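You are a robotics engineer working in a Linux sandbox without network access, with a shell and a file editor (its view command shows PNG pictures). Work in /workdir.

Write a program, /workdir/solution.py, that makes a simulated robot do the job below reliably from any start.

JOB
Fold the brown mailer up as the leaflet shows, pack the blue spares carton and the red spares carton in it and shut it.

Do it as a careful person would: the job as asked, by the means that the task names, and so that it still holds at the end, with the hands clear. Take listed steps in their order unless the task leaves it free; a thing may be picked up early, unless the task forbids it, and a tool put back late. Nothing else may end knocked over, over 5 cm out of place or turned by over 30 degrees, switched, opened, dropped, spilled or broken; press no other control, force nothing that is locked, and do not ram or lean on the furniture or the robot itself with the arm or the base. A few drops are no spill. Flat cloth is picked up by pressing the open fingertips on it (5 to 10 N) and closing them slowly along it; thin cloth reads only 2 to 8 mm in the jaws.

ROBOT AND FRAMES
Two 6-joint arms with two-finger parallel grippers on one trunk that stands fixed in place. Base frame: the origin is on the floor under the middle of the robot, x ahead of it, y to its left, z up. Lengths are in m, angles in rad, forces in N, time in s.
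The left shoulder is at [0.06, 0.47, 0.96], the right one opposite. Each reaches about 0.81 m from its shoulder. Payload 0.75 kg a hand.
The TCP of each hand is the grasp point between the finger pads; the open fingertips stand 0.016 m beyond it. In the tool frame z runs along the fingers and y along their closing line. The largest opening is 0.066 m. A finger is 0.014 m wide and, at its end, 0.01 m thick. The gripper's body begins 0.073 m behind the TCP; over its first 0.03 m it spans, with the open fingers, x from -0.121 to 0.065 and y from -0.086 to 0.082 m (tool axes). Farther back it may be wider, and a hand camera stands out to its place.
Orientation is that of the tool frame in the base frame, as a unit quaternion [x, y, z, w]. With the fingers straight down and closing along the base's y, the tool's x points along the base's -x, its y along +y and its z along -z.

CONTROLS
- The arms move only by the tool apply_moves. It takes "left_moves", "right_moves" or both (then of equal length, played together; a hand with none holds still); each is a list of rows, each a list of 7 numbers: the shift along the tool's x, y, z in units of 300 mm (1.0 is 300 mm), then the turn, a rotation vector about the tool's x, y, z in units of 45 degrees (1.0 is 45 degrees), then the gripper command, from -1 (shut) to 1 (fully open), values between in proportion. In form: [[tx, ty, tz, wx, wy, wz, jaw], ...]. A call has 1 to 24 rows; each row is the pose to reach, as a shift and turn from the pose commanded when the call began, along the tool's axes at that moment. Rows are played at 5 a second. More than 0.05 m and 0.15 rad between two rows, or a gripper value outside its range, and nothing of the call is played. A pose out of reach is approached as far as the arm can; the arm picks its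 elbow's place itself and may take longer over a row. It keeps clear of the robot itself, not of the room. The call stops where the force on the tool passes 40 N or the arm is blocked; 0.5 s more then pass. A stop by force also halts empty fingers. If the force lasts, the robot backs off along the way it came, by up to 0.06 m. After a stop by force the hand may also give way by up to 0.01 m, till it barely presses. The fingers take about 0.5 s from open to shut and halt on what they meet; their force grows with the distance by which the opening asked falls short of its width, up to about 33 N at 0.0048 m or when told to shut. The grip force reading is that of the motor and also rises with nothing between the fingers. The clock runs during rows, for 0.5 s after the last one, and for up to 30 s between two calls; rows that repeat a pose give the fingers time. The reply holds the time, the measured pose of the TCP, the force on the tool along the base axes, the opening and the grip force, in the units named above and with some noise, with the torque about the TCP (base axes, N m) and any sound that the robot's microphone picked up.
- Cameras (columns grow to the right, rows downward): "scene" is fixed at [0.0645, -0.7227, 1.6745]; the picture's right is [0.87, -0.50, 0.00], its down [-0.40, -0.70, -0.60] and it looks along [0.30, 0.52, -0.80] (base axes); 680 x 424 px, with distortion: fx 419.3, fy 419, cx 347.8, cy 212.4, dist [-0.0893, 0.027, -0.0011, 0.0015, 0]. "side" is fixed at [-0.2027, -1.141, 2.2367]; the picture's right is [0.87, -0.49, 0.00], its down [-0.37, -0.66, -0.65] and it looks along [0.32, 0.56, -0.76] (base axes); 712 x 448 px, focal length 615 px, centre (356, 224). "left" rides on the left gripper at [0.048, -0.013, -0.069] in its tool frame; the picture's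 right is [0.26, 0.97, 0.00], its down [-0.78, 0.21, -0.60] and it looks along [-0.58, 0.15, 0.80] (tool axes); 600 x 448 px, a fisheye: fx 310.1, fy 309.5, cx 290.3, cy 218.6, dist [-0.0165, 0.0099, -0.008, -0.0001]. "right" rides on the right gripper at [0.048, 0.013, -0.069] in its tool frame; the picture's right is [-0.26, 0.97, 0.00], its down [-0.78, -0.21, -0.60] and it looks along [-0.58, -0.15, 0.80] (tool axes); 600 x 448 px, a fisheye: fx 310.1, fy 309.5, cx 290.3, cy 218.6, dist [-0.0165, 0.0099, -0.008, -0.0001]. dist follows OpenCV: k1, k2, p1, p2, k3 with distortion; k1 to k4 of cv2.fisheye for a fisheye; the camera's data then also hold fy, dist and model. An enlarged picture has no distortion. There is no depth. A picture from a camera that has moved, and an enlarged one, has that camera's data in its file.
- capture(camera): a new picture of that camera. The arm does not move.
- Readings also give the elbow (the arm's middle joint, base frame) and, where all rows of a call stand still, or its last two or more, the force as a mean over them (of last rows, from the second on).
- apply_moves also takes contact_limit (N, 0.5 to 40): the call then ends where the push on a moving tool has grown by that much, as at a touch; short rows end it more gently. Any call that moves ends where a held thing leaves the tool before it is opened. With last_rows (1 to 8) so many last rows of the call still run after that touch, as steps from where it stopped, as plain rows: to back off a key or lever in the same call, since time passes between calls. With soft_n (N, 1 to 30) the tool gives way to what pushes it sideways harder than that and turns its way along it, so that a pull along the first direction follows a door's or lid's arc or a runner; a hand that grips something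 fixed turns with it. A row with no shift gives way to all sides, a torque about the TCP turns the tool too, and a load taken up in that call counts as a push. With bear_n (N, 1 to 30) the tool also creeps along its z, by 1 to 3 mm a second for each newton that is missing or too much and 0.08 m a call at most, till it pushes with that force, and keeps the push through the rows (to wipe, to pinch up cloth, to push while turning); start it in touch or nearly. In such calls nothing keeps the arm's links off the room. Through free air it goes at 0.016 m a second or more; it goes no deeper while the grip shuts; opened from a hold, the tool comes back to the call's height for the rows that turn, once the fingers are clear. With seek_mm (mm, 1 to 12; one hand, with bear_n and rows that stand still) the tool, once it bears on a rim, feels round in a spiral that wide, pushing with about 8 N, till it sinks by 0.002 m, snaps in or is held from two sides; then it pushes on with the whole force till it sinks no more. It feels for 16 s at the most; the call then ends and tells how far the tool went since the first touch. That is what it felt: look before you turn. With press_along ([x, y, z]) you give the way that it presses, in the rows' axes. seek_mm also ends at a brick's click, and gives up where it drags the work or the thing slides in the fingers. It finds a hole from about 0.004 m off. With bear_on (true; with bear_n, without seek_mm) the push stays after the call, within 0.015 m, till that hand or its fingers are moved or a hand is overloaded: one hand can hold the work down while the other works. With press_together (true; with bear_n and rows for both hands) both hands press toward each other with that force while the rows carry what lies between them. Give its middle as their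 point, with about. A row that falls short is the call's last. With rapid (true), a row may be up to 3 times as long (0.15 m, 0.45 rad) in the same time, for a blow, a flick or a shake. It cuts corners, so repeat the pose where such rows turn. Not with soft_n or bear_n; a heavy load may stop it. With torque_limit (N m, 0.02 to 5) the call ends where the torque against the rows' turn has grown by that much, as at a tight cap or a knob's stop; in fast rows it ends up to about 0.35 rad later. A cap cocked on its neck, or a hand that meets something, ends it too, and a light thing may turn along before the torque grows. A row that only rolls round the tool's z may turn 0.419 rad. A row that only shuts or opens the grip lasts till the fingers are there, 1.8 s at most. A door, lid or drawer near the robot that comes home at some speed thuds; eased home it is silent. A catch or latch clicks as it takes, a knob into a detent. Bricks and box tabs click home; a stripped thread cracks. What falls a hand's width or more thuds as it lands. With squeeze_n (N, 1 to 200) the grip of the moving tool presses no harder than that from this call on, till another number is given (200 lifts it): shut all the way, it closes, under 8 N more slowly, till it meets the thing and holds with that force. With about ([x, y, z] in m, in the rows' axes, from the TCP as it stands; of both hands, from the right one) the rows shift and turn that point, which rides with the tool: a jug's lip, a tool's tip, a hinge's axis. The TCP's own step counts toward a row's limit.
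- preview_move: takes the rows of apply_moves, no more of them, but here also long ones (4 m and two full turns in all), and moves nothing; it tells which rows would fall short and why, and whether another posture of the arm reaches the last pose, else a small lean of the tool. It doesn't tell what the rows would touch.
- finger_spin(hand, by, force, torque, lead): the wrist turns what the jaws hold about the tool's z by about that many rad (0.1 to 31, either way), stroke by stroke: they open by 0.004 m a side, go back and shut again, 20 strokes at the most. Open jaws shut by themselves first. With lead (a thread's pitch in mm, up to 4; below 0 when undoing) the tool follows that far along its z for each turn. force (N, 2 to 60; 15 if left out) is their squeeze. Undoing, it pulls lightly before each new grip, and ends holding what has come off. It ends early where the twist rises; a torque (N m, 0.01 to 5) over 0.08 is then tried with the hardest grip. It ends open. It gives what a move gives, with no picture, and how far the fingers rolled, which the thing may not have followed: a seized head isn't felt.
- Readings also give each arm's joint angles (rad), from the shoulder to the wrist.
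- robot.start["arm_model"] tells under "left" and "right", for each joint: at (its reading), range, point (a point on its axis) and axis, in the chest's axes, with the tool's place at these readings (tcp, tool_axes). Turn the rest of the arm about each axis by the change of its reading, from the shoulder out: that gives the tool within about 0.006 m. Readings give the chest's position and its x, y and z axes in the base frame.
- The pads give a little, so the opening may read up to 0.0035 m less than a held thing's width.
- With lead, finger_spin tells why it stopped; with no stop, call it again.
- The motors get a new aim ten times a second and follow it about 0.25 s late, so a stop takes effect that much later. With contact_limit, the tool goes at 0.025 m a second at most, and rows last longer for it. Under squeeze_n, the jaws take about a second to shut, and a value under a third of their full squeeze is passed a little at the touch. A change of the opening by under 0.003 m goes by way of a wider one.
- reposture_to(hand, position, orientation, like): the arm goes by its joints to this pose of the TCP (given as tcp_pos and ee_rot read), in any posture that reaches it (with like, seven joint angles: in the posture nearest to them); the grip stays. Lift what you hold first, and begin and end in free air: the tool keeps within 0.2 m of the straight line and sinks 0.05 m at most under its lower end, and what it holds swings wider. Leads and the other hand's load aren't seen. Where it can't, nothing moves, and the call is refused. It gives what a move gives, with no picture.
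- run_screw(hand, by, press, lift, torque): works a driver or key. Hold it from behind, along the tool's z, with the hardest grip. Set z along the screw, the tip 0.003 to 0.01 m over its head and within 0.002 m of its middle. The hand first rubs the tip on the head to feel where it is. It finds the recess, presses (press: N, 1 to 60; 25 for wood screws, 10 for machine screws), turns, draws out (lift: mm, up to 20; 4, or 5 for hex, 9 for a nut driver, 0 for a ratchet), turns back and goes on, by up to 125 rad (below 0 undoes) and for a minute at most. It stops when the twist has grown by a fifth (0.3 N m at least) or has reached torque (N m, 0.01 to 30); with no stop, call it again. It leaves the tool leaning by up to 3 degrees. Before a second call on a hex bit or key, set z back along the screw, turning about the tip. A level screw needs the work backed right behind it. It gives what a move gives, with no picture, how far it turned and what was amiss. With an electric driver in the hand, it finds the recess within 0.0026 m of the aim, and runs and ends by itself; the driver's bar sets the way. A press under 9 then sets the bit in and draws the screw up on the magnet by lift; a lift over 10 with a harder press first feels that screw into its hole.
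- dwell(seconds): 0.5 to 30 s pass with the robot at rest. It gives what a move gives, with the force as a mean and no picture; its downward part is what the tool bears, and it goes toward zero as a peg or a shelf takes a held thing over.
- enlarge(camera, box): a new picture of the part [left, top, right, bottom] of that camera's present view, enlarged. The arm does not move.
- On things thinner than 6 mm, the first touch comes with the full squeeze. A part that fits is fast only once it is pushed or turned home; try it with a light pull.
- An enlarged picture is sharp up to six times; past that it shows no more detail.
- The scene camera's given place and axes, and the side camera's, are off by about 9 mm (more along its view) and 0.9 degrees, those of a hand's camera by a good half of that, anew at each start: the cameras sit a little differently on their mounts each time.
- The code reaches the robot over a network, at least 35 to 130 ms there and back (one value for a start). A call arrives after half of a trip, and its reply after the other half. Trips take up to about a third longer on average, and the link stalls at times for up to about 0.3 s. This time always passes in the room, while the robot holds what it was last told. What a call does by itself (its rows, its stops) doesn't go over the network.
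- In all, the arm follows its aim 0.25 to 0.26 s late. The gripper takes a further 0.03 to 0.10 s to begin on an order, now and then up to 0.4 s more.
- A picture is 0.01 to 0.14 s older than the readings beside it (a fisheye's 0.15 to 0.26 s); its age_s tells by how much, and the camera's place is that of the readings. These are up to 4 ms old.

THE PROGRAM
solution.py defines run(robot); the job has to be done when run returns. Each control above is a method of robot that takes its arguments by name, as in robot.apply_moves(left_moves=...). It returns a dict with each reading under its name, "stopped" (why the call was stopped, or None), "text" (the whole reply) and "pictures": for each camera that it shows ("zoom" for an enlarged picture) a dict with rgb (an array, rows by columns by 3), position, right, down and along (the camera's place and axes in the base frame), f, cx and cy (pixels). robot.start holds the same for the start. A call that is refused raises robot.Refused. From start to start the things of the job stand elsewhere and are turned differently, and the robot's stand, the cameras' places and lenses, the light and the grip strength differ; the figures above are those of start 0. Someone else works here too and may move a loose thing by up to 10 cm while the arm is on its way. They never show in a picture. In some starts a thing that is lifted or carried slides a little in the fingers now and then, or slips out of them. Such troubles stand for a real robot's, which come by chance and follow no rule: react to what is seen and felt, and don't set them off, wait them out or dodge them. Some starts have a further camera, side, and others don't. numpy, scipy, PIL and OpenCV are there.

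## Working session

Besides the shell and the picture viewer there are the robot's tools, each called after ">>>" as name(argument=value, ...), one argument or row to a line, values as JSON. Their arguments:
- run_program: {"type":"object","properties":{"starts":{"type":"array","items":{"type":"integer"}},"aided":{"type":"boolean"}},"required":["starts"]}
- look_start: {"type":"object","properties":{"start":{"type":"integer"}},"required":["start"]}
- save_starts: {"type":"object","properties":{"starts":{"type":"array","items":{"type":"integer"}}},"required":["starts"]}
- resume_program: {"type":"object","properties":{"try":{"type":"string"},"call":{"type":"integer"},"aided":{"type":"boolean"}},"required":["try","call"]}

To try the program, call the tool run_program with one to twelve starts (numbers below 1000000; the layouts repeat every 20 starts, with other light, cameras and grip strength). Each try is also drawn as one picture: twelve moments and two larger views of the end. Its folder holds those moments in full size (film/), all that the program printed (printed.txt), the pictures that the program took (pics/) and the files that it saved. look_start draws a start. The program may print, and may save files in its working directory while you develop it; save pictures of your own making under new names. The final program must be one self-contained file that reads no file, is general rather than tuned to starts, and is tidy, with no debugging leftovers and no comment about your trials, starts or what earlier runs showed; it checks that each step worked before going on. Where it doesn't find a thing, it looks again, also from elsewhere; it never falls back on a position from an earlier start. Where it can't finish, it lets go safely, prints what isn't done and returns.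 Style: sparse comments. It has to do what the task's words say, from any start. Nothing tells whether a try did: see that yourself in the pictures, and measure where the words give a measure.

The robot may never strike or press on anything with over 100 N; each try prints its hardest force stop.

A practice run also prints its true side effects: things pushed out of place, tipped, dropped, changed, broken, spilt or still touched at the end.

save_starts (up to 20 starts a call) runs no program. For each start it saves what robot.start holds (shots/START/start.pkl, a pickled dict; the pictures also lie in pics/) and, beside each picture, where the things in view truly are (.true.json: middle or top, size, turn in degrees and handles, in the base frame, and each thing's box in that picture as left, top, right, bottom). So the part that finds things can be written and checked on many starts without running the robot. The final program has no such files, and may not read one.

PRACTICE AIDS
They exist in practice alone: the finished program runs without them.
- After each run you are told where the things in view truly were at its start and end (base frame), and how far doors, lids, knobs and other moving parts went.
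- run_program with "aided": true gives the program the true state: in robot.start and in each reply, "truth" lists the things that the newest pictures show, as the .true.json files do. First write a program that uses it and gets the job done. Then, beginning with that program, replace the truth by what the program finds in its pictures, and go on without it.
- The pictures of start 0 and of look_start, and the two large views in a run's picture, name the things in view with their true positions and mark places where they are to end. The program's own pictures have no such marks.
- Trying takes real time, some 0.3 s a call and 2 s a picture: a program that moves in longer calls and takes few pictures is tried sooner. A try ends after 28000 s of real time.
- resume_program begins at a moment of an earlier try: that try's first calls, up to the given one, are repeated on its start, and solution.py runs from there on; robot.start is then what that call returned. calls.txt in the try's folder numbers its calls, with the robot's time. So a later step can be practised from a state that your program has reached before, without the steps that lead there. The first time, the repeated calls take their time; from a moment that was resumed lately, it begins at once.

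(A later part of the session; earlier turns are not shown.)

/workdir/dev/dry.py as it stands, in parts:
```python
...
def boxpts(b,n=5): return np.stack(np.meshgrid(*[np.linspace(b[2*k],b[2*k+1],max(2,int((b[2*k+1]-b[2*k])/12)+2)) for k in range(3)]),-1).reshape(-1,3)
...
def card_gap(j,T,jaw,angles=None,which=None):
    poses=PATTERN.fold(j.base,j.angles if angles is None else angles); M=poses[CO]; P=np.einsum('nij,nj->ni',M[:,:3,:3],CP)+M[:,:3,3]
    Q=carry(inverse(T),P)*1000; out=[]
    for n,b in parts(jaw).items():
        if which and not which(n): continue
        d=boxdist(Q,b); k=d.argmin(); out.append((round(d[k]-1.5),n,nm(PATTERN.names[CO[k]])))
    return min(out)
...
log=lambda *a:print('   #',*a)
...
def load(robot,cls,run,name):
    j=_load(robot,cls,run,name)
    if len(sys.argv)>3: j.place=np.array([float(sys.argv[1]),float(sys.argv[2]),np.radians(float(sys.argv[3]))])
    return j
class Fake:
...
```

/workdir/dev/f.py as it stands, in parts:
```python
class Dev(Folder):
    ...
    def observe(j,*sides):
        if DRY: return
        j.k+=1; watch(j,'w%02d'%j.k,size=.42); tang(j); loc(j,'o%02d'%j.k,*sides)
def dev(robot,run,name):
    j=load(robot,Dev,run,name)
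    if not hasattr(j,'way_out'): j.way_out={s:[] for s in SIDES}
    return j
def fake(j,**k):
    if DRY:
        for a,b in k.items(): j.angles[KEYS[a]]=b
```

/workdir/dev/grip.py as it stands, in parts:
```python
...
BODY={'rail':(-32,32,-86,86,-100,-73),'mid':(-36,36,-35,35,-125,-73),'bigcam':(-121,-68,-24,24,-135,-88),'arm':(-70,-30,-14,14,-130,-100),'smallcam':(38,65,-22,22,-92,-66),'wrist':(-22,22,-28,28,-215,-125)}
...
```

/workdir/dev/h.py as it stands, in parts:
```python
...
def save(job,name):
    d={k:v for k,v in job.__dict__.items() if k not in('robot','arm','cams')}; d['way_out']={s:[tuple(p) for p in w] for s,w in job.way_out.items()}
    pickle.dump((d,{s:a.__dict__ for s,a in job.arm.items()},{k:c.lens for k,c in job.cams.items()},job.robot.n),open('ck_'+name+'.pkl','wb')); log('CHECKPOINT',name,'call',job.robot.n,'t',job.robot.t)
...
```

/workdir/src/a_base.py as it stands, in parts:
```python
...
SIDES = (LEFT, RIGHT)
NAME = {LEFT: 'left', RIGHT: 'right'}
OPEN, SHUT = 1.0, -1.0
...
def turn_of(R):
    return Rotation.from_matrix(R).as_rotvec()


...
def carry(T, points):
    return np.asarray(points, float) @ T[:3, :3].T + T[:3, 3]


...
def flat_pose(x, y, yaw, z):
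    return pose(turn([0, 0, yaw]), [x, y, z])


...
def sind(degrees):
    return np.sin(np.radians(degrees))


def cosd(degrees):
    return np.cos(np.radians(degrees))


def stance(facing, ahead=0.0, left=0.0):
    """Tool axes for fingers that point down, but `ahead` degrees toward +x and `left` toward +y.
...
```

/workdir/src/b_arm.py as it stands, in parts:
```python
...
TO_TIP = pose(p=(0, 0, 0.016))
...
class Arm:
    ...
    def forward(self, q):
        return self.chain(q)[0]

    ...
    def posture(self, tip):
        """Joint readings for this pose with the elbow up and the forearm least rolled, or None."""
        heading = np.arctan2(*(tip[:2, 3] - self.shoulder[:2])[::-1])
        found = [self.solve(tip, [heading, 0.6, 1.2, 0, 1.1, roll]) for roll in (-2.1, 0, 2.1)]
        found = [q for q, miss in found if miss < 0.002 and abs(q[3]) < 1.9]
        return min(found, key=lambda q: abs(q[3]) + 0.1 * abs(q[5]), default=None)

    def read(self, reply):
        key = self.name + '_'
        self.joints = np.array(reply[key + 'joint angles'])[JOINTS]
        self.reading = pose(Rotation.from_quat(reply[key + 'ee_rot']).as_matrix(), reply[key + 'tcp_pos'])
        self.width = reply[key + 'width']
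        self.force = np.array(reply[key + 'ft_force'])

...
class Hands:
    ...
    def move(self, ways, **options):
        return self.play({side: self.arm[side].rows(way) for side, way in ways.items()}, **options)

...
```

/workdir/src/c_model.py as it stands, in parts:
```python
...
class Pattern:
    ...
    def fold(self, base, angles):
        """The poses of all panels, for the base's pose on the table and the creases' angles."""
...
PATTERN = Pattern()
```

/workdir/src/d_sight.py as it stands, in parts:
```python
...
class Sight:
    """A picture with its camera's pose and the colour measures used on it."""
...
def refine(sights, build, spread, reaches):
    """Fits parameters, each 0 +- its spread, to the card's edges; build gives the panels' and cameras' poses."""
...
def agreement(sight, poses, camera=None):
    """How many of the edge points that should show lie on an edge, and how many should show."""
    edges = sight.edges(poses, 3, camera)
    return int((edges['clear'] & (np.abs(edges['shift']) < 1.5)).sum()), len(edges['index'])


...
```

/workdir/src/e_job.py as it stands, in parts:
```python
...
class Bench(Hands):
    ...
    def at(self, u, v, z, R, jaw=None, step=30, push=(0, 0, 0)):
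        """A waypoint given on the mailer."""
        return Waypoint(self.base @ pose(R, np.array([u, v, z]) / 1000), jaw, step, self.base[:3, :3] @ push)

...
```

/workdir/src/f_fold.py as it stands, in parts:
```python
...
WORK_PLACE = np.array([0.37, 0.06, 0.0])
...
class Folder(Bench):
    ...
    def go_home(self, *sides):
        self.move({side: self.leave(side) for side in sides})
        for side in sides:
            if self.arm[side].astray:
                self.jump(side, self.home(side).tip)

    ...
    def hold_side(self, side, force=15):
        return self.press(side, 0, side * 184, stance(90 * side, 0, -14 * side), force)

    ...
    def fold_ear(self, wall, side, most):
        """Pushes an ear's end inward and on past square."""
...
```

```bash
cd /workdir && cat src/f_fold.py
```

```text
# ---------------------------------------------------------------- folding

U, V, Z = np.eye(3)
TAPER = 15
LID_PLACE = np.array([0.355, 0.135, np.radians(20)])
WORK_PLACE = np.array([0.37, 0.06, 0.0])


def links(hinge, out, lengths, angles, up=Z):
    """The end of a row of panels that lie along `out` when flat, and the last one's angle."""
    total = np.cumsum(angles)
    return hinge + np.dot(lengths, np.outer(cosd(total), out) + np.outer(sind(total), up)), total[-1]


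def lid_links(angles, reach=209.5):
    lengths = np.diff(np.minimum([0, 58.1, 157.9, 209.5], reach))
    return links(np.array([51.5, 0, 1.5]), U, lengths, np.where(lengths > 0, angles, 0))


def side_links(side, angles, u=0.0, reach=120.7):
    lengths = np.diff(np.minimum([0, 57.8, 64.7, 120.7], reach))
    return links(np.array([u, side * 93.3, 1.5]), side * V, lengths, np.where(lengths > 0, angles, 0))


class Folder(Bench):
    """The strokes that fold the mailer."""

    def __init__(self, robot):
        super().__init__(robot)
        self.way_out = {side: [] for side in SIDES}

    def angle(self, *names):
        return np.array([self.angles.get(name, 0.0) for name in names]).squeeze()

    def home(self, side):
        """From here a hand sees the whole mailer and can turn above it."""
        arm = self.arm[side]
        spot = carry(self.base, [-0.02, side * 0.2, 0.175])
        spot[0] = max(spot[0], 0.3)
        return Waypoint(pose(self.base[:3, :3] @ stance(-90 * side), spot), OPEN, None)

    def way_in(self, side, *way):
        """These waypoints, the first reached by the joints; they are kept to leave by."""
        self.way_out[side] = [point._replace(jaw=None, push=(0, 0, 0), step=25) for point in way[::-1]]
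        return [way[0]._replace(step=None), *way[1:]]

    def leave(self, side):
        way, self.way_out[side] = self.way_out[side], []
        return [Waypoint(), *way, self.home(side), Waypoint(), Waypoint()]

    def go_home(self, *sides):
        self.move({side: self.leave(side) for side in sides})
        for side in sides:
            if self.arm[side].astray:
                self.jump(side, self.home(side).tip)

    def press(self, side, u, v, R, force, jaw=SHUT):
        """The way to press the fingertips on flat card."""
        z = 4 + np.abs(R[2, :2]) @ [7, 9]
        way = self.way_in(side, self.at(u - 110 * R[0, 2], v - 110 * R[1, 2], 130, R, jaw), self.at(u, v, z + 12, R, step=25))
        return way + [self.at(u, v, z, R, step=4), self.at(u, v, z, R, push=(0, 0, -force))]

    def hold_side(self, side, force=15):
        return self.press(side, 0, side * 184, stance(90 * side, 0, -14 * side), force)

    def touch(self, point, normal, R, push, width=0, step=30):
        """A fingertip's leading corner at a point of the card whose outward normal is given.

        With the jaws shut it is the fingers' outside; with a width it is the pad that faces the card,
        and with a negative width the outside of the nearer finger.
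        """
        x, y = np.tanh(6 * normal @ R)[:2]
        across = -np.sign(y) * width / 2 + (9 * y if width <= 0 else 0)
        jaw = abs(width) / 33 - 1
        return self.at(*(point + R @ [7 * x, across, 0]), R, jaw, step, push)

    def behind(self, edge, angle, out, overlap, R, across=0.0, along=0.0, gap=0.0, width=0):
        """A fingertip `overlap` mm past a flap's edge, against its outside, with forces across and along it.

        While the flap is flatter than the finger's face, its edge lies on that face.
        """
        face = max(angle, np.degrees(np.arctan2(-R[2, 2], -R[:, 2] @ out)) + TAPER * (width <= 0))
        way = lambda a: cosd(a) * out + sind(a) * Z
        point = edge + 1.5 * way(angle - 90) - overlap * way(face) + gap * out
        return self.touch(point, way(face - 90), R, across * way(angle + 90) - along * way(angle), width)

    def bite(self, side, edge, angle, out, R, most, width=0):
        """Sets a finger down just outside a flap's edge, on the table if that is low; gives how far it reaches under it."""
        overlap = min(edge[2] - 1.5 - 10 * abs(R[:, 2] @ out) - 7 * abs(R[2, 0]), most)
        start = self.behind(edge, angle, out, overlap, R, gap=7, width=width)
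        above = [start._replace(tip=pose(p=(0, 0, z / 1000)) @ start.tip) for z in (max(110 - edge[2], 50), overlap + 11)]
        down = [start._replace(push=(0, 0, -2.0))] * (2 if overlap < 5 else 0)
        self.move({side: self.way_in(side, above[0]) + [above[1], start._replace(step=4)] + down})
        return overlap

    def stroke(self, side, way, back):
        """Plays a stroke whose first waypoint makes the touch, then eases back and keeps the way out."""
        down = self.arm[side].push
        touch = way[0]._replace(push=way[0].push + down)
        self.move({side: [way[0]._replace(step=3, push=down), touch, touch]})
        self.trace(side, 'touch')
        self.move({side: [*way, way[-1]]})
        self.trace(side, 'stroke', True)
        self.move({side: back})
        self.way_out[side] = [self.rise(side, max(50, 130 - self.where(side)[2]))]

    def drag(self, goal):
        """Slides the mailer toward a place with a hand on each side wall."""
        self.move({side: self.hold_side(side, 6) for side in SIDES})
        grips = {side: inverse(self.base) @ self.arm[side].aim for side in SIDES}
        start, change = self.place, np.r_[(goal - self.place)[:2], wrap(goal[2] - self.place[2])]
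        count = int(np.linalg.norm(change * [1, 1, 0.2]) / 0.012) + 2
        ways = {}
        for side in SIDES:
            tips = [flat_pose(*(start + change * k / count), self.table) @ grips[side] for k in range(count + 1)]
            ways[side] = [Waypoint(B, push=2.5 * unit((B - A)[:3, 3] + 1e-9) - 6 * Z) for A, B in zip(tips, tips[1:])]
        self.move(ways)
        self.place = start + change
        self.move({side: [self.rise(side, 0), self.rise(side, 12, step=4), self.rise(side, 135)] for side in SIDES})
        self.way_out = {side: [] for side in SIDES}
        self.go_home(*SIDES)

    def lift_lid(self):
        """Lifts the tuck's edge, so that the back wall keeps an angle."""
        rest = self.angle('back', 'lid', 'tuck')
        edge = lambda more: lid_links(rest + [more, np.interp(more, [0, 12, 30], [0, 13, 20]), min(more / 3, 5)])
        lean = lambda angle: stance(-90, np.interp(angle, [40, 85], [1.5, -15]), np.interp(angle, [40, 85], [0, -12]))
        overlap = self.bite(LEFT, edge(0)[0] + 40 * V, edge(0)[1], U, lean(edge(0)[1]), 15)

        def point(more, force, gap=0):
            spot, angle = edge(more)
            along = np.interp(angle, [25, 75], [4 if overlap < 5 else 2.5, 1])
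            return self.behind(spot + 40 * V, angle, U, overlap, lean(angle), 1.2 * force * min(more / 10, 1), force * along, gap)

        mores = np.r_[0, 0.5, 2:12:2, 12:58 - rest[0]:3]
        low = max(0.6 * (rest[0] + mores[-1]) - 12 - rest[0], 4)
        self.stroke(LEFT, [point(more, 1) for more in mores],
                    [point(more, 0.4) for more in np.arange(mores[-2], low, -6)] + [point(low, 0, 22)._replace(step=8)])

    def fold_back(self, most):
        """Pushes the back wall over past upright, sliding down the lid to the wall itself."""
        rest = self.angle('back', 'lid', 'tuck')

        def point(angle, force, gap=0.0):
            overlap = np.interp(angle, [65, 85, 125], [32, 45, 161])
            R = stance(0, -np.interp(angle, [20, 50, 115, 160], [0, 20, 20, 0]), -np.interp(angle, [20, 50], [12, 8]))
            angles = np.r_[angle, rest[1:] + force * np.interp(overlap, [32, 150], [10, 0]) * np.array([1, 0.2])]
            across = force * np.interp(angle, [125, 145], [140, 220]) / (209.5 - overlap)
            if angle < 66:
                return self.behind(*lid_links(angles), U, overlap, R, across, force * np.interp(angle, [20, 50], [1.5, 0.4]), gap)
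            return self.behind(*lid_links(angles, 209.5 - overlap), U, 0, R, across)

        first = point(rest[0], 0, 14)
        self.move({LEFT: self.way_in(LEFT, first._replace(tip=pose(p=(0, 0, 0.08)) @ first.tip)) + [first]})
        self.move({LEFT: [point(rest[0], 0)] + [point(a, 1) for a in np.r_[rest[0] + 8:most:5, most]] + [Waypoint()._replace(push=point(most, 1).push)]})
        self.trace(LEFT, 'fold back', True)
        self.move({LEFT: [point(a, 0.5 * (a > 95)) for a in np.arange(most - 6, 62, -7)]})
        self.way_out[LEFT] = [self.rise(LEFT, 60)]

    def lift_front(self):
        rest, R = float(self.angle('front')), stance(-90, -1.5, 0)
        edge = lambda angle: links(np.array([-51.5, -43, 1.5]), -U, [57.5], [angle])
        overlap = self.bite(RIGHT, *edge(rest), -U, R, 10)

        def point(angle, force, gap=0):
            along = np.interp(angle, [20, 65], [6, 2.5])
            return self.behind(*edge(angle), -U, overlap, R, 2.4 * force * min((angle - rest) / 15, 1), force * along, gap)

        self.stroke(RIGHT, [point(angle, 1) for angle in np.r_[rest, rest + 3:72:5]],
                    [point(angle, 0.4) for angle in (60, 50, 40)] + [point(30, 0, 10)])

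    def fold_front(self, most, wait=0):
        """Pushes the lifted front wall over past upright with a pad."""
        rest = float(self.angle('front'))
        edge = lambda angle: links(np.array([-51.5, -66, 1.5]), -U, [57.5], [angle])
        lean = lambda angle: stance(-90, np.interp(angle, [60, 140], [4, 12]), 14)
        width = lambda angle: np.interp(angle, [30, 90], [66, 26])
        overlap = self.bite(RIGHT, *edge(rest), -U, lean(rest), 14, width(rest))

        def point(angle, force, gap=0):
            across = min((angle - rest) / 15, 1) * np.interp(angle, [125, 145], [175, 230]) / (57.5 - overlap * (angle > 90))
            along = np.interp(angle, [25, 75], [4, 0])
            return self.behind(*edge(angle), -U, overlap, lean(angle), force * across, force * along, gap, width(angle))

        low = 0.6 * most - 14
        self.stroke(RIGHT, [point(angle, 1) for angle in np.r_[rest, rest + 3:most:5, most]] + [point(most, 1)] * (5 * wait),
                    [point(angle, 0.5 * (angle > low + 20)) for angle in np.arange(most - 6, low, -8)] + [point(low, 0, 10)])

    def lift_side(self, side):
        """Lifts a side wall's edge, so that a finger can get behind it."""
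        rest, R = self.angle(('outer', side), ('top', side), ('inner', side)), stance(180, 0, 1.5 * side)
        edge = lambda more: side_links(side, rest + [more, np.interp(more, [0, 12, 30], [0, 10, 16]), np.interp(more, [0, 12, 30], [0, 9, 13])], 22)
        overlap = self.bite(side, *edge(0), side * V, R, 15)

        def point(more, force, gap=0):
            spot, angle = edge(more)
            along = np.interp(angle, [25, 75], [4 if overlap < 5 else 2.5, 1])
            return self.behind(spot, angle, side * V, overlap, R, force * min(more / 10, 1), force * along, gap)

        mores = np.r_[0, 1, 3:12:3, 12:48 - rest[0]:4]
        self.stroke(side, [point(more, 1) for more in mores],
                    [point(more, 0.4) for more in mores[-3:4:-2]] + [point(mores[5], 0, 18)._replace(step=8)])

    def fold_ear(self, wall, side, most):
        """Pushes an ear's end inward and on past square."""
        end = 1 if wall == 'back' else -1
        hinge = np.array([end * (51.5 + 17 * cosd(self.angle(wall))), side * 90, 17])
        rest = float(self.angle((wall + ' ear', side)))

        def point(angle, force, gap=0.0):
            way = lambda a: side * cosd(a) * V - end * sind(a) * U
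            R = stance(180, np.interp(angle, [10, 70], [12, 27] if end > 0 else [0, 8]), -side * np.interp(angle, [10, 70], [26, 9] if end > 0 else [15, 15]))
            face = max(angle, 90)
            spot = hinge + 47.5 * way(angle) + 1.5 * way(angle - 90) - np.interp(angle, [60, 110], [11 if end > 0 else 7, 16]) * way(face)
            spot = spot + gap * side * V + np.interp(angle, [90, 120], [7, 0]) * way(face)
            along = np.interp(angle, [10, 60], [2.5, 0])
            return self.touch(spot, way(face - 90), R, force * (1.1 * way(angle + 90) - along * way(angle)))

        first = point(rest, 0, 12)
        self.move({side: self.way_in(side, first._replace(tip=pose(p=self.base[:3, :3] @ [-0.03, side * 0.04, 0.11]) @ first.tip)) + [first]})
        way = [point(rest, 0)._replace(step=4)] + [point(a, 1) for a in np.r_[rest + 4:most:7, most]]
        self.move({side: way + [way[-1]]})
        self.trace(side, 'ear', True)
        self.move({side: [point(a, 0) for a in np.arange(most - 10, 60, -12)] + [point(60, 0, 12)]})
```

```bash
cd /workdir && cat dev/h.py dev/f.py dev/x2.py dev/dry.py dev/mk.sh dev/l.sh dev/m.py
```

```text
# ---- dev harness
import pickle, time as _time
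LOG=open('log.txt','a')
def log(*a):
    f=lambda x: np.round(x,1).tolist() if isinstance(x,np.ndarray) else (round(float(x),2) if isinstance(x,(float,np.floating)) else x)
    print(*[f(x) for x in a],file=LOG,flush=True)
SHORT={'front wall':'F','back wall':'B','lid':'Lid','tuck flap':'T','lid tuck':'T','left':'l','right':'r','front ear':'FE','back ear':'BE','outer wall':'O','wall top':'Tp','inner wall':'I','lid wing':'W'}
def short(n):
    n=n.replace('brown mailer ','')
    for k in sorted(SHORT,key=len,reverse=True): n=n.replace(k,SHORT[k])
    return n.replace(' ','')
class Spy:
    def __init__(s,robot): s.r=robot; s.start=robot.start; s.Refused=robot.Refused; s.n=0; s.truth={}; s.pics=[]; s.t=0; s.tt=-1; s.moved=True
    def __getattr__(s,name):
        def call(**kw):
            s.n+=1; r=getattr(s.r,name)(**kw); s.t=r.get('time',s.t)
            if r.get('truth'):
                if s.t!=s.tt and name in('capture','enlarge') and s.moved: s.truth={}; s.moved=False
                if name in('capture','enlarge'): s.truth.update({short(t['name']):t for t in r['truth']})
                else: s.truth={short(t['name']):t for t in r['truth']}; s.moved=True
            if name in('apply_moves','reposture_to'):
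                extra=[l for l in r['text'].split('\n') if not l.startswith(('stops so far','time','left_','right_','chest','left joints','right joints'))]
                if extra: log('   TEXT',s.n,' | '.join(extra)[:300])
            return r
        return call
def tstr(job):
    T=job.robot.truth; m=T.get('brownmailer')
    out=' '.join('%s=%d'%(k,round(t['now'])) for k,t in sorted(T.items()) if 'now' in t and abs(t['now'])>1.5)
    if m and job.place is not None:
        out+='  | box err %.0f %.0f %.1f tilt %s'%(*((np.array(m['centre'][:2])-job.place[:2])*1000),np.degrees(wrap(np.radians(m['yaw']+90)-job.place[2])),m['tilt'])
    return out
def watch(job,name,at=(30,0,50),size=0.5,cam='scene'):
    S=job.cams[cam]; P=carry(job.base,np.array(at)/1000); uv=S.pixels(P); w=size*S.focal/np.linalg.norm(P-S.pose[:3,3])/2
    Hh,W=S.light.shape
    p=job.robot.enlarge(camera=cam,box=[int(b) for b in (max(0,uv[0]-w),max(0,uv[1]-w*.62),min(W,uv[0]+w),min(Hh,uv[1]+w*.62))])['pictures']['zoom']
    cv2.imwrite(name+'.png',p['rgb'][:,:,::-1]); log('##',name,job.robot.n,tstr(job))
def hand(job,side,name):
    S=job.see(side); cv2.imwrite(name+'.png',S.lens['rgb'][:,:,::-1]); pickle.dump((S.lens,S.pose,job.robot.truth,job.place,job.table),open(name+'.pkl','wb')); log('##',name,job.robot.n,tstr(job)); return S
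def st(job,side,tag=''):
    a=job.arm[side]; B=job.base[:3,:3]
    log('  ',tag,a.name[0],'tip',job.where(side),'err',B.T@(a.tip-a.aim)[:3,3]*1000,'F',B.T@a.force,'w',a.width*1000,'q',np.degrees(a.joints).round().astype(int).tolist())
def sa(job,side,tag=''):
    a=job.arm[side]; B=job.base[:3,:3]
    log('  ',tag,a.name[0],job.where(side),'e',B.T@(a.tip-a.aim)[:3,3]*1000,'w',a.width*1000,tstr(job))
def snap(job):
    m=job.robot.truth.get('brownmailer')
    if m: job.place=np.array([*m['centre'][:2],np.radians(m['yaw']+90)])
def save(job,name):
    d={k:v for k,v in job.__dict__.items() if k not in('robot','arm','cams')}; d['way_out']={s:[tuple(p) for p in w] for s,w in job.way_out.items()}
    pickle.dump((d,{s:a.__dict__ for s,a in job.arm.items()},{k:c.lens for k,c in job.cams.items()},job.robot.n),open('ck_'+name+'.pkl','wb')); log('CHECKPOINT',name,'call',job.robot.n,'t',job.robot.t)
def begin(robot,cls):
    job=cls(Spy(robot)); job.cams={k:Sight(p) for k,p in robot.start['pictures'].items()}; return job
def load(robot,cls,run,name):
    import glob
    d,arms,cams,n=pickle.load(open(glob.glob('/workdir/runs/%s*/ck_%s.pkl'%(run,name))[0],'rb'))
    job=cls.__new__(cls); job.__dict__.update(d); job.robot=Spy(robot); job.robot.n=n; job.arm={}
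    for s,a in arms.items(): job.arm[s]=Arm.__new__(Arm); job.arm[s].push=np.zeros(3); job.arm[s].astray=False; job.arm[s].__dict__.update(a)
    job.way_out={s:[Waypoint(*p) for p in w] for s,w in d.get('way_out',{1:[],-1:[]}).items()}
    job.cams={k:Sight(p) for k,p in cams.items()}; return job
KEYS={'F':'front','B':'back','Lid':'lid','T':'tuck'}
for _s,_c in((LEFT,'l'),(RIGHT,'r')):
    for _k,_n in dict(FE='front ear',BE='back ear',O='outer',Tp='top',I='inner',W='wing').items(): KEYS[_c+_k]=(_n,_s)
def tang(job):
    for k,t in job.robot.truth.items():
        if k in KEYS: job.angles[KEYS[k]]=t['now']
def loc(job,name,*sides):
    S=[]
    for s in sides:
        S.append(job.see(s)); tang(job); cv2.imwrite(name+NAME[s][0]+'.png',S[-1].lens['rgb'][:,:,::-1])
    pickle.dump(([(x.lens,x.pose) for x in S],dict(job.angles),job.place,job.table,job.robot.truth),open(name+'.pkl','wb'))
    d,_=refine(S,lambda d:(PATTERN.fold(flat_pose(*(job.place+d),job.table),job.angles),[None]*len(S)),[.01,.01,.08],(20,12,8,5,3))
    job.place=job.place+d
    log('##',name,job.robot.n,'moved',d*[1000,1000,57.3],[agreement(x,PATTERN.fold(job.base,job.angles)) for x in S],tstr(job))
DRY=False
def look(j,name,*sides):
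    loc(j,name,*sides)
def chain(B,L,T,r=209.5):
    p=np.array([51.5,1.5]); a=0
    for ang,ln in ((B,58.1),(L,99.8),(T,51.6)):
        a+=ang; d=min(ln,r); p=p+d*np.array([cosd(a),sind(a)]); r-=d
        if r<=0: break
    return p,a
def touch(j,P,n,R,force=0,step=30,jaw=None):
    n=np.array(n,float); k=R.T@n
    tip=np.array(P)+1.5*n+R@np.array([7*np.tanh(k[0]*6),9*np.tanh(k[1]*6),0])
    return j.at(*tip,R,jaw,step,-force*n)
def run_way(j,side,way,n=4,tag=''):
    for k in range(0,len(way),n):
        j.move({side:way[k:k+n]}); sa(j,side,tag)
def sweep(*a): pass
class Dev(Folder):
    k=0
    def trace(j,side,tag,pic=False):
        sa(j,side,tag)
        if pic: j.k+=1; watch(j,'w%02d'%j.k,size=.42); tang(j)
    def observe(j,*sides):
        if DRY: return
        j.k+=1; watch(j,'w%02d'%j.k,size=.42); tang(j); loc(j,'o%02d'%j.k,*sides)
def dev(robot,run,name):
    j=load(robot,Dev,run,name)
    if not hasattr(j,'way_out'): j.way_out={s:[] for s in SIDES}
    return j
def fake(j,**k):
    if DRY:
        for a,b in k.items(): j.angles[KEYS[a]]=b
def run(robot):
    j=dev(robot,'046','lift')
    j.drag(np.array([.385,.125,np.radians(20)])); j.observe(*SIDES)
    j.move({LEFT:j.press(LEFT,32,0,stance(90,-8,-22),22)}); j.observe(RIGHT); save(j,'held'); sweep(j,LEFT,'F',0,142)
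    for k in range(3):
        j.lift_front(); j.go_home(RIGHT); fake(j,F=30); j.observe(RIGHT)
        if j.angle('front')>18: break
    else: return
    j.fold_front(146,8*(not DRY)); j.go_home(RIGHT); fake(j,F=80); j.observe(RIGHT)
    j.move({RIGHT:j.hold_side(RIGHT),LEFT:j.leave(LEFT)}); j.observe(LEFT); save(j,'front'); sweep(j,RIGHT,'B',0,142)
    j.fold_back(146); j.go_home(LEFT,RIGHT); j.angles['back']=70; j.observe(*SIDES); save(j,'back')
    j.drag(WORK_PLACE); j.observe(*SIDES); save(j,'work')
"""dry run of solution.py: reach, wrist posture, clearances. usage: dry.py [x y yaw]"""
import os,sys,pickle; os.chdir('/workdir/v')
exec(open('/workdir/solution.py').read()); exec(open('/workdir/dev/grip.py').read())
DRY=True
_g=np.mgrid[-110:262:4,-218:219:4].reshape(2,-1).T/1000; _g=np.column_stack([_g,np.zeros(len(_g))]); _o=PATTERN.panel_at(_g)
CP=np.vstack([_g[_o>=0],PATTERN.points]); CO=np.r_[_o[_o>=0],PATTERN.owners]
def boxdist(P,b):
    lo=np.array(b[0::2]); hi=np.array(b[1::2]); d=np.maximum(lo-P,P-hi)
    return np.where((d<0).all(1),d.max(1),np.linalg.norm(np.maximum(d,0),axis=1))
def boxpts(b,n=5): return np.stack(np.meshgrid(*[np.linspace(b[2*k],b[2*k+1],max(2,int((b[2*k+1]-b[2*k])/12)+2)) for k in range(3)]),-1).reshape(-1,3)
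def parts(jaw): return {**BODY,**fingers((jaw+1)*33)}
def nm(n): return n if isinstance(n,str) else NAME[n[1]][0]+'.'+n[0]
def card_gap(j,T,jaw,angles=None,which=None):
    poses=PATTERN.fold(j.base,j.angles if angles is None else angles); M=poses[CO]; P=np.einsum('nij,nj->ni',M[:,:3,:3],CP)+M[:,:3,3]
    Q=carry(inverse(T),P)*1000; out=[]
    for n,b in parts(jaw).items():
        if which and not which(n): continue
        d=boxdist(Q,b); k=d.argmin(); out.append((round(d[k]-1.5),n,nm(PATTERN.names[CO[k]])))
    return min(out)
def hand_gap(Ta,ja,Tb,jb):
    P=np.vstack([boxpts(b) for b in parts(ja).values()]); Q=carry(inverse(Tb)@Ta,P/1000)*1000
    return min((round(boxdist(Q,b).min()),n) for n,b in parts(jb).items())
def play(j,rows,**o):
    n=max(len(r) for r in rows.values()); hh=(999,); rep={}
    for k in range(n):
        cur={s:(j.arm[s].trace[min(k,len(j.arm[s].trace)-1)] if s in rows and j.arm[s].trace else (j.arm[s].q,j.arm[s].jaw)) for s in SIDES}
        T={s:j.arm[s].forward(cur[s][0]+j.arm[s].offsets) for s in SIDES}
        hh=min(hh,hand_gap(T[LEFT],cur[LEFT][1],T[RIGHT],cur[RIGHT][1]))
        for s in rows:
            P=carry(T[s],np.vstack([boxpts(b) for b in BODY.values()])/1000)
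            rep.setdefault(s,[]).append((cur[s][0],card_gap(j,T[s],cur[s][1],which=lambda n:n in BODY),card_gap(j,T[s],cur[s][1],which=lambda n:n not in BODY),P[:,2].min()-j.table,np.min(P[P[:,2]<.85,0],initial=.99)))
    txt=''
    for s,r in rep.items():
        Q=np.degrees([x[0] for x in r]); a=j.arm[s]
        txt+=' | %s ->%s q3>%d q4 %d..%d q5>%d q6 %d..%d body%s fing%s z%d x%.2f'%(NAME[s][0],((inverse(j.base)@a.aim)[:3,3]*1000).round().astype(int).tolist(),Q[:,2].min(),Q[:,3].min(),Q[:,3].max(),np.abs(Q[:,4]).min(),Q[:,5].min(),Q[:,5].max(),min(x[1] for x in r),min(x[2] for x in r),min(x[3] for x in r)*1000,min(x[4] for x in r))
        a.sent=rows[s][-1][0] if rows[s][-1] else a.sent; a.joints=a.q.copy(); a.reading=a.forward(a.q); a.width=(a.jaw+1)*.033; a.trace=[]
    print('%2d hh%d'%(n,hh[0])+txt.replace("'",'').replace(', ',',')); j.reply={'stopped':None,'text':''}; return True
_rows=Arm.rows; _cmd=Arm.command
def command(a,q):
    a.trace=getattr(a,'trace',[])+[(q,a.jaw)]; return _cmd(a,q)
Arm.command=command; Arm.trace=[]; Hands.play=play; Hands.settle=lambda *a,**k:None
def jump(j,side,tip,like=None):
    a=j.arm[side]; q0=a.q; q,m=a.solve(tip,a.q if like is None else like); assert m<.002,'jump out of reach'
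    for k in range(1,11): a.command(q0+(q-q0)*k/10)
    a.aim=tip; print('J',end=''); play(j,{side:[0]*10})
Hands.jump=jump
def sweep(j,side,key,lo,hi):
    a=j.arm[side]; T=a.forward(a.q+a.offsets)
    print('   sweep',NAME[side],key,min((card_gap(j,T,a.jaw,{**j.angles,KEYS[key]:x},lambda n:n in BODY),x) for x in range(lo,hi+1,4)),min((card_gap(j,T,a.jaw,{**j.angles,KEYS[key]:x},lambda n:n not in BODY and not n.endswith('0')),x) for x in range(lo,hi+1,4)))
def _no(*a,**k): pass
watch=hand=st=sa=save=loc=snap=_no
log=lambda *a:print('   #',*a)
_load=load
def load(robot,cls,run,name):
    j=_load(robot,cls,run,name)
    if len(sys.argv)>3: j.place=np.array([float(sys.argv[1]),float(sys.argv[2]),np.radians(float(sys.argv[3]))])
    return j
class Fake:
    start=pickle.load(open('/workdir/shots/19/start.pkl','rb')); Refused=Exception
if __name__=='__main__': run(Fake())
#!/bin/bash
cd /workdir; cat src/[a-y]_*.py dev/h.py dev/f.py dev/$1.py > solution.py; python3 -c "import ast;ast.parse(open('solution.py').read())"; date
#!/bin/bash
d=$(ls -d /workdir/runs/* | tail -1); echo $d; cat $d/log.txt | cut -c1-${1:-220}; tail -5 $d/printed.txt
import sys,glob,os; sys.path.insert(0,'/workdir/dev')
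from mont import *
# usage: m.py run cols scale names...
run=sys.argv[1]
d=sorted(glob.glob('/workdir/runs/*'))[-1] if run=='-' else sorted(glob.glob('/workdir/runs/%s*'%run))[0]
cols=int(sys.argv[2]); sc=float(sys.argv[3]); ims=[]
for n in sys.argv[4:]:
    for f in sorted(glob.glob(d+'/'+n+'.png')):
        im=cv2.imread(f); im=cv2.resize(im,None,fx=sc,fy=sc,interpolation=cv2.INTER_AREA)
        cv2.putText(im,os.path.basename(f)[:-4],(4,16),0,0.55,(0,0,255),2); ims.append(im)
cv2.imwrite('/workdir/v/m.png',mont(ims,cols)); print(d,len(ims))
```

```bash
cd /workdir && cat dev/x3.py dev/x4.py dev/grip.py; cat runs/048_start19/log.txt | cut -c1-200 | tail -30; ls runs/048_start19 | head -80
```

```text
def run(robot):
    j=dev(robot,'036','hold0')
    def F(j,tag,z=0):
        if DRY: return 0
        j.k+=1; w=j.where(LEFT); watch(j,'w%02d'%j.k,(w[0]-30,45,w[2]-10),.26); tang(j); sa(j,LEFT,tag); log('      F',j.base[:3,:3].T@j.arm[LEFT].force)
    for al in (4,):
        R=stance(-90,1,0)
        edge = lambda more: lid_links(np.array([more, np.interp(more, [0, 12, 30], [0, 14, 20]), min(more / 3, 5)]))
        def point(more,force,gap=0):
            spot,angle=edge(more)
            way=lambda a: cosd(a)*U+sind(a)*Z
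            P=spot+40*V+1.5*way(angle-90)+(gap+9)*U
            return j.at(*P,R,SHUT,30,force*(1.2*min(more/10,1)*way(angle+90)-np.interp(angle,[25,60],[al,2.5])*way(angle)))
        s=point(0,0,7); up=lambda z:s._replace(tip=pose(p=(0,0,z))@s.tip)
        j.move({LEFT:j.way_in(LEFT,up(.11))+[up(.011),s._replace(step=4),s._replace(push=-2*Z),s._replace(push=-2*Z)]})
        p=point(0,1); d=j.arm[LEFT].push; t=p._replace(push=p.push+d)
        j.move({LEFT:[p._replace(step=3,push=d),t,t]}); F(j,'touch')
        j.move({LEFT:[p,point(.5,1),point(2,1),point(4,1)]}); F(j,'4')
        for m in (8,10,12,14,16,19,23,27,33):
            j.move({LEFT:[point(m-1,1),point(m,1)]}); F(j,str(m))
        j.move({LEFT:[point(m,.5) for m in (28,23,18,13,10)]+[point(9,0,20)]}); F(j,'rest')
def run(robot):
    j=load(robot,Bench,'019','held')
    a=j.arm[LEFT]; data=[]; rng=np.random.default_rng(0)
    def rec():
        r=j.reply; qc,_=Arm.solve(a,a.sent@TO_TIP,a.q); 
        data.append((a.sent,a.reading,a.joints,np.array(r['left_ft_force']),np.array(r['left_ft_torque']),r['stopped']))
    for (u,v,R) in ((285,45,stance(-90,3,-3)),(20,40,stance(0,0,-25)),(-40,150,stance(-40,-10,0))):
        j.move({LEFT:[j.at(u,v,100,R,SHUT)]}); rec()
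        j.move({LEFT:[j.at(u,v,12,R,step=20),j.at(u,v,-4,R,step=4),(None,None,4),(None,None,4)]}); rec()
        for k in range(9):
            d=rng.uniform(-7,7,2); Rk=turn(rng.normal(size=3)*.015)@R
            j.move({LEFT:[j.at(u+d[0],v+d[1],rng.uniform(-8,0),Rk,step=8),(None,None,4),(None,None,4)]}); rec()
        j.move({LEFT:[j.rise(LEFT,15,step=5),j.rise(LEFT,100)]}); rec()
    pickle.dump((a.__dict__,data),open('stiff.pkl','wb'))
# boxes in tool frame (mm, TCP origin): x0,x1,y0,y1,z0,z1
BODY={'rail':(-32,32,-86,86,-100,-73),'mid':(-36,36,-35,35,-125,-73),'bigcam':(-121,-68,-24,24,-135,-88),'arm':(-70,-30,-14,14,-130,-100),'smallcam':(38,65,-22,22,-92,-66),'wrist':(-22,22,-28,28,-215,-125)}
def fingers(w):
    out={}
    for s in(1,-1):
        for k,(z0,z1,hx,t) in enumerate([(0,16,7,10),(-20,0,11,14),(-42,-20,17,21),(-73,-42,25,28)]):
            y=sorted([s*w/2,s*(w/2+t)]); out['f%d%d'%(s,k)]=(-hx,hx,*y,z0,z1)
    return out
## w05 65   | box err -7 2 0.0 tilt 0
## o05 67 moved [-3.6, -0.4, -0.2] [(282, 291), (274, 299)]   | box err -3 2 0.2 tilt 0
## w06 70 B=24  | box err -3 2 0.2 tilt 0
## o06 71 moved [-0.1, 0.4, 0.0] [(198, 205)] B=24  | box err -3 2 0.1 tilt 0
CHECKPOINT held call 71 t 141.8
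   touch r [-117.3, -43.7, 0.5] e [0.6, -0.7, 0.1] w 0.0 B=24  | box err -3 2 0.1 tilt 0
   stroke r [-83.6, -46.5, 52.9] e [-0.3, -3.5, -1.8] w 0.0 B=24 F=63  | box err -0 1 2.1 tilt 0
## w07 76 B=24 F=63  | box err -0 1 2.1 tilt 0
## w08 80 B=24 F=29  | box err -0 1 2.1 tilt 0
## o08 81 moved [2.8, -1.2, 1.5] [(190, 197)] B=24 F=29  | box err -3 2 0.7 tilt 0
   touch r [-68.2, -68.2, 14.8] e [0.6, -1.6, -1.2] w 66.0 B=24 F=28  | box err -3 2 0.7 tilt 0
   stroke r [-1.0, -69.3, 30.2] e [2.7, -8.8, -0.9] w 26.8 B=24 F=147 lFE=-28 rFE=-28  | box err -2 2 0.7 tilt 0
## w09 88 B=24 F=147 lFE=-28 rFE=-28  | box err -2 2 0.7 tilt 0
## w10 92 B=24 F=87 lFE=-13 rFE=-13  | box err -2 2 0.7 tilt 0
## o10 93 moved [1.2, 0.3, 0.3] [(125, 145)] B=24 F=87 lFE=-13 rFE=-13  | box err -3 2 0.4 tilt 0
## w11 96 B=24 F=87 lFE=-13 rFE=-13  | box err -3 2 0.4 tilt 0
## o11 97 moved [0.5, -0.4, 0.0] [(234, 270)] B=24 F=87 lFE=-13 rFE=-13  | box err -4 2 0.4 tilt 0
CHECKPOINT front call 97 t 212.8
   fold back l [17.1, -9.1, 38.4] e [-2.0, -3.5, 8.5] w 0.0 B=140 F=87 lBE=-6 rBE=-6 rFE=-13  | box err -5 2 0.4 tilt 0
## w12 101 B=140 F=87 lBE=-6 rBE=-6 rFE=-13  | box err -5 2 0.4 tilt 0
## w13 105 lFE=-13 rFE=-13  | box err -7 1 1.4 tilt 0
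## o13 107 moved [-3.5, -0.8, 0.9] [(215, 328), (213, 307)] lFE=-13 rFE=-13  | box err -3 2 0.5 tilt 0
CHECKPOINT back call 107 t 236.4
## w14 114 lFE=-13 rFE=-13  | box err 4 10 4.0 tilt 0
## o14 116 moved [7.8, 7.4, 3.6] [(181, 309), (148, 247)] lFE=-13 rFE=-13  | box err -4 3 0.4 tilt 0
CHECKPOINT work call 116 t 258.7
calls.txt
ck_back.pkl
ck_front.pkl
ck_held.pkl
ck_work.pkl
film
film.png
log.txt
o05.pkl
o05l.png
o05r.png
o06.pkl
o06r.png
o08.pkl
o08r.png
o10.pkl
o10r.png
o11.pkl
o11l.png
o13.pkl
o13l.png
o13r.png
o14.pkl
o14l.png
o14r.png
pics
printed.txt
solution.py
w05.png
w06.png
w07.png
w08.png
w09.png
w10.png
w11.png
w12.png
w13.png
w14.png
```

View /workdir/start0/pics/000_scene.png

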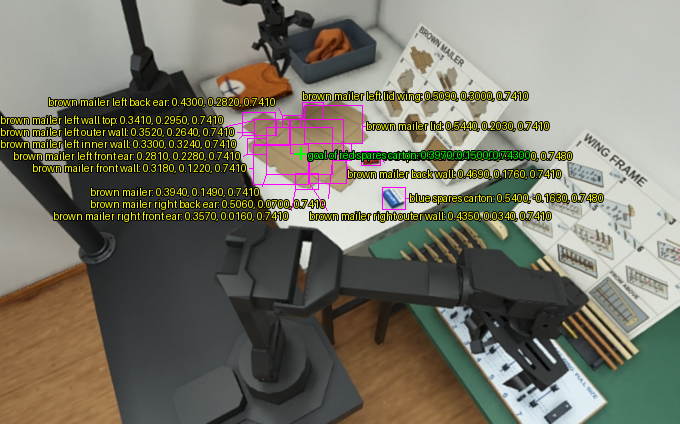

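```bash
cd /workdir && python3 dev/m.py 048 3 0.8 w14 o14l o14r && cat > dev/x5.py <<'E'
def run(robot):
    j=dev(robot,'048','work')
    log(j.angles,j.place)
    for side in SIDES:
        j.move({-side:j.hold_side(-side)})
        for wall in('front','back'):
            j.fold_ear(wall,side,145); j.go_home(side); fake(j,**{NAME[side][0]+wall[0].upper()+'E':75}); j.observe(side)
        j.go_home(-side)
    j.observe(*SIDES); save(j,'ears')
E
dev/mk.sh x5 && python3 dev/dry.py
```

```text
/workdir/runs/048_start19 3
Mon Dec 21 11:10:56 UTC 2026
   # {('inner', -1): 0.1, ('inner', 1): 0.1, ('top', -1): -0.1, ('top', 1): -0.1, ('outer', -1): 0.0, ('outer', 1): 0.0, ('front ear', -1): -12.9, ('back ear', 1): -0.9, ('back ear', -1): -0.9, ('front ear', 1): -12.9, ('wing', 1): 0.0, 'front': 86.9, 'back': 70, 'lid': 0.9, 'tuck': 0.9, ('wing', -1): 0.1} [0.37779273 0.06742866 0.06348184]
38 hh157 | r ->[0,-184,6] q3>89 q4 0..17 q5>39 q6 -33..120 body(41,rail,r.wing) fing(1,f-10,r.inner) z77 x0.30
19 hh237 | l ->[-64,157,15] q3>111 q4 1..27 q5>25 q6 -166..-65 body(60,rail,l.front ear) fing(9,f10,l.front ear) z79 x0.18
28 hh156 | l ->[-26,74,16] q3>114 q4 7..27 q5>22 q6 -165..-140 body(36,mid,l.front ear) fing(-2,f10,l.front ear) z73 x0.18
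 8 hh160 | l ->[-11,136,15] q3>114 q4 8..18 q5>22 q6 -158..-141 body(36,mid,l.front ear) fing(7,f-13,l.front ear) z73 x0.21
24 hh217 | l ->[-20,200,175] q3>110 q4 0..18 q5>22 q6 -158..-54 body(42,smallcam,l.wing) fing(8,f-10,l.outer) z74 x0.22
46 hh257 | l ->[66,158,13] q3>111 q4 0..55 q5>21 q6 -49..172 body(16,rail,l.wing) fing(9,f10,l.back ear) z50 x0.28Traceback (most recent call last):
  File "/workdir/dev/dry.py", line 60, in <module>
    if __name__=='__main__': run(Fake())
                             ~~~^^^^^^^^
  File "<string>", line 1010, in run
  File "<string>", line 896, in fold_ear
  File "<string>", line 274, in move
  File "<string>", line 229, in rows
Failed: a pose is out of reach of the left arm
```

View /workdir/v/m.png

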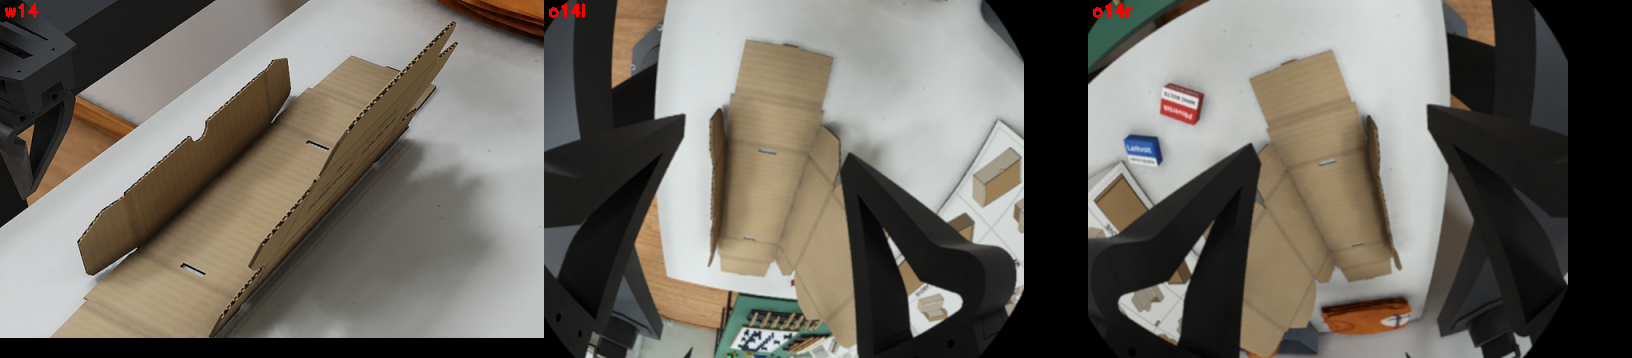

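```bash
cd /workdir && cat > dev/t15.py <<'E'
import sys; sys.argv=sys.argv[:1]; __name__='x'
exec(open('/workdir/dev/dry.py').read())
import glob
for f in ('o13','o14'):
    S,ang,place,table,truth=pickle.load(open(glob.glob('/workdir/runs/048*/%s.pkl'%f)[0],'rb'))
    ss=[]
    for lens,P in S:
        s=Sight(lens); s.pose=P; ss.append(s)
    names=['front','back','lid','tuck']
    for b0 in (62,70,78,86):
        A={**ang,'back':b0}
        def build(x): return PATTERN.fold(flat_pose(*(place+x[:3]),table),{**A,**{n:A[n]+a for n,a in zip(names,x[3:])}}),[None]*2
        t=_time.time(); x,info=refine(ss,build,[.01,.01,.08,5,8,4,4],(20,12,8,5,3)); 
        print(f,b0,(x[:3]*[1000,1000,57.3]).round(1),[round(A[n]+a,1) for n,a in zip(names,x[3:])],[agreement(s,build(x)[0]) for s in ss],round(_time.time()-t,2))
E
python3 dev/t15.py
```

```text
o13 62 [-3.2 -0.6  0.9] [np.float64(84.5), np.float64(70.8), np.float64(3.6), np.float64(-1.6)] [(315, 352), (269, 327)] 0.16
o13 70 [-3.2 -0.6  0.9] [np.float64(84.5), np.float64(70.8), np.float64(3.6), np.float64(-1.7)] [(316, 352), (269, 327)] 0.16
o13 78 [-3.2 -0.6  0.9] [np.float64(84.5), np.float64(70.9), np.float64(3.5), np.float64(-1.7)] [(316, 352), (268, 327)] 0.18
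o13 86 [-3.2 -0.6  0.9] [np.float64(84.5), np.float64(70.9), np.float64(3.5), np.float64(-1.7)] [(316, 352), (268, 327)] 0.18
o14 62 [7.9 7.3 3.6] [np.float64(84.0), np.float64(65.1), np.float64(2.2), np.float64(-1.1)] [(284, 323), (202, 241)] 0.17
o14 70 [7.9 7.3 3.6] [np.float64(84.0), np.float64(65.1), np.float64(2.2), np.float64(-1.1)] [(284, 324), (202, 241)] 0.17
o14 78 [7.9 7.3 3.6] [np.float64(84.0), np.float64(64.4), np.float64(23.5), np.float64(13.5)] [(268, 360), (184, 245)] 0.17
o14 86 [7.9 7.3 3.6] [np.float64(84.0), np.float64(64.7), np.float64(27.9), np.float64(11.8)] [(264, 373), (178, 254)] 0.17
```

```bash
cd /workdir && cat > dev/ss.py <<'E'
import sys; sys.argv=sys.argv[:1]; __name__='x'
exec(open('/workdir/dev/dry.py').read())
import itertools
def judge(j,side,tip,R,jaw,angles,skip=()):
    a=j.arm[side]; T=j.at(*tip,R).tip; q=a.posture(T)
    if q is None: return None
    Tt=a.forward(q+a.offsets); off=np.degrees(np.linalg.norm(turn_of((Tt@TO_TIP)[:3,:3]@T[:3,:3].T)))
    P=carry(Tt,np.vstack([boxpts(b) for b in BODY.values()])/1000)
    return dict(q=np.degrees(q).round().astype(int).tolist(),off=round(off,1),body=card_gap(j,Tt,jaw,angles,lambda n:n in BODY),fing=card_gap(j,Tt,jaw,angles,lambda n:n not in BODY and n[-1] in '23'),x=round(np.min(P[P[:,2]<.85,0],initial=.99),3),z=round((P[:,2].min()-j.table)*1000))
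def merit(r):
    if r is None: return -99
    return min(r['body'][0]-4,2*r['fing'][0]+4,(abs(r['q'][4])-12)*1.5,(172-abs(r['q'][5]))*.8,(r['x']-.18)*1000,r['z']-10,20-5*r['off'])
E
cat > dev/t16.py <<'E'
exec(open('/workdir/dev/ss.py').read())
j=dev(Fake(),'048','work'); j.place=WORK_PLACE.copy()
for side in SIDES:
  for wall,end in(('back',1),('front',-1)):
    for facing in (120,150,180,210,240,-60,-30,0,30,60) :
      out=[]
      for ang in (0,60,110,165):
        best=(-999,)
        way=lambda a: side*cosd(a)*V-end*sind(a)*U
        tip=np.array([end*54,side*90,15])+36*way(ang)+10*way(ang-90)
        for ah,le in itertools.product((-10,0,10,20,30),(-30,-20,-10,0)):
          rs=[judge(j,side,tip,stance(facing*side,ah,le*side),SHUT,{**j.angles,'back':b,'front':85,(wall+' ear',side):ang}) for b in ((82,) if end>0 else (75,))]
          m=min(merit(r) for r in rs)-.15*np.hypot(ah,le)
          if m>best[0]: best=(round(m),ah,le)
        out.append(best)
      print(side,wall,facing,out,flush=True)
E
time python3 dev/t16.py
```

```text
1 back 120 [(-10, -10, -30), (3, 30, -10), (4, 30, 0), (-10, 30, 0)]
1 back 150 [(-8, 30, -30), (3, 30, -10), (6, 30, -10), (0, 30, -10)]
1 back 180 [(1, 30, -30), (6, 30, -30), (7, 20, 0), (6, 30, 0)]
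1 back 210 [(-10, 30, -30), (4, 30, 0), (6, 30, 0), (-4, 30, 0)]
1 back 240 [(-9, -10, -30), (3, 30, -30), (4, 30, 0), (-10, 30, 0)]
1 back -60 [(-1, 30, -30), (5, 30, -30), (3, 30, -10), (-10, 30, 0)]
1 back -30 [(1, 30, -30), (6, 30, -30), (-6, 30, 0), (-16, 30, 0)]
1 back 0 [(1, 30, -30), (7, 10, -30), (-4, 30, -10), (-12, 0, 0)]
1 back 30 [(-10, 30, -30), (-1, 30, -30), (-1, 30, -10), (-10, 30, -10)]
1 back 60 [(-10, 0, -30), (3, 30, -30), (0, 30, -10), (-10, 30, 0)]
1 front 120 [(9, -10, -30), (12, -10, -30), (8, 0, -30), (-2, -10, 0)]
1 front 150 [(9, -10, -30), (12, -10, -30), (10, 0, -30), (-1, -10, 0)]
1 front 180 [(6, -10, -30), (10, 0, -30), (4, 0, -30), (6, -10, 0)]
1 front 210 [(5, 0, -20), (9, -10, -20), (5, 0, -20), (-1, -10, -20)]
1 front 240 [(9, -10, -30), (10, 0, -30), (4, 10, -30), (-2, -10, 0)]
1 front -60 [(9, -10, -30), (13, 30, -30), (8, 0, -30), (-2, -10, 0)]
1 front -30 [(9, 20, 0), (13, 30, -30), (-3, 10, -20), (-5, 0, 0)]
1 front 0 [(10, 30, 0), (8, 30, -30), (-7, 20, -30), (-8, 0, 0)]
1 front 30 [(9, -10, -30), (10, 0, -30), (10, 0, -30), (-3, -10, -30)]
1 front 60 [(9, -10, -30), (10, 0, -30), (4, 10, -30), (-2, -10, 0)]
-1 back 120 [(-10, 30, -10), (2, 30, -10), (4, 30, 0), (-8, 30, 0)]
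-1 back 150 [(-8, 10, -30), (4, 30, -10), (6, 20, -10), (0, 30, -10)]
-1 back 180 [(-6, 30, -20), (5, 30, -10), (7, 20, 0), (6, 30, 0)]
-1 back 210 [(-11, -10, -30), (5, 30, -10), (5, 20, -10), (-4, 30, 0)]
-1 back 240 [(-9, -10, -30), (-4, 30, 0), (4, 30, 0), (-10, 30, 0)]
-1 back -60 [(-6, 0, -30), (2, 30, -10), (2, 30, -10), (-8, 30, 0)]
-1 back -30 [(-5, 30, -20), (-2, 30, -20), (-4, 30, 0), (-16, 30, 0)]
-1 back 0 [(-5, 30, -20), (6, 10, -30), (-5, 30, -10), (-12, 0, 0)]
-1 back 30 [(-11, -10, -30), (-2, 20, -20), (5, 20, -20), (-11, 30, -10)]
-1 back 60 [(-10, 0, -30), (-4, 30, -10), (1, 30, -10), (-10, 30, 0)]
-1 front 120 [(10, 0, -30), (13, -10, -30), (8, 0, -30), (-4, -10, 0)]
-1 front 150 [(7, -10, -30), (6, 0, -30), (0, 0, -30), (4, -10, 0)]
-1 front 180 [(3, -10, -20), (9, -10, -20), (2, -10, -20), (6, -10, 0)]
-1 front 210 [(10, 0, -30), (12, 0, -30), (12, 0, -30), (-1, -10, -20)]
-1 front 240 [(10, 0, -30), (12, 0, -30), (3, 10, -20), (-2, -10, 0)]
-1 front -60 [(10, 0, -30), (12, 0, -30), (8, 0, -30), (-2, -10, 0)]
-1 front -30 [(14, 20, -10), (3, 10, -20), (-1, 10, -30), (-5, 0, 0)]
-1 front 0 [(12, 30, 0), (7, 10, -20), (-6, 30, -30), (-8, 0, 0)]
-1 front 30 [(10, 0, -30), (12, 0, -30), (12, 0, -30), (-3, -10, -30)]
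-1 front 60 [(10, 0, -30), (12, 0, -30), (3, 10, -20), (-2, -10, 0)]
real	4m38.491s
user	4m38.262s
sys	0m0.184s
```

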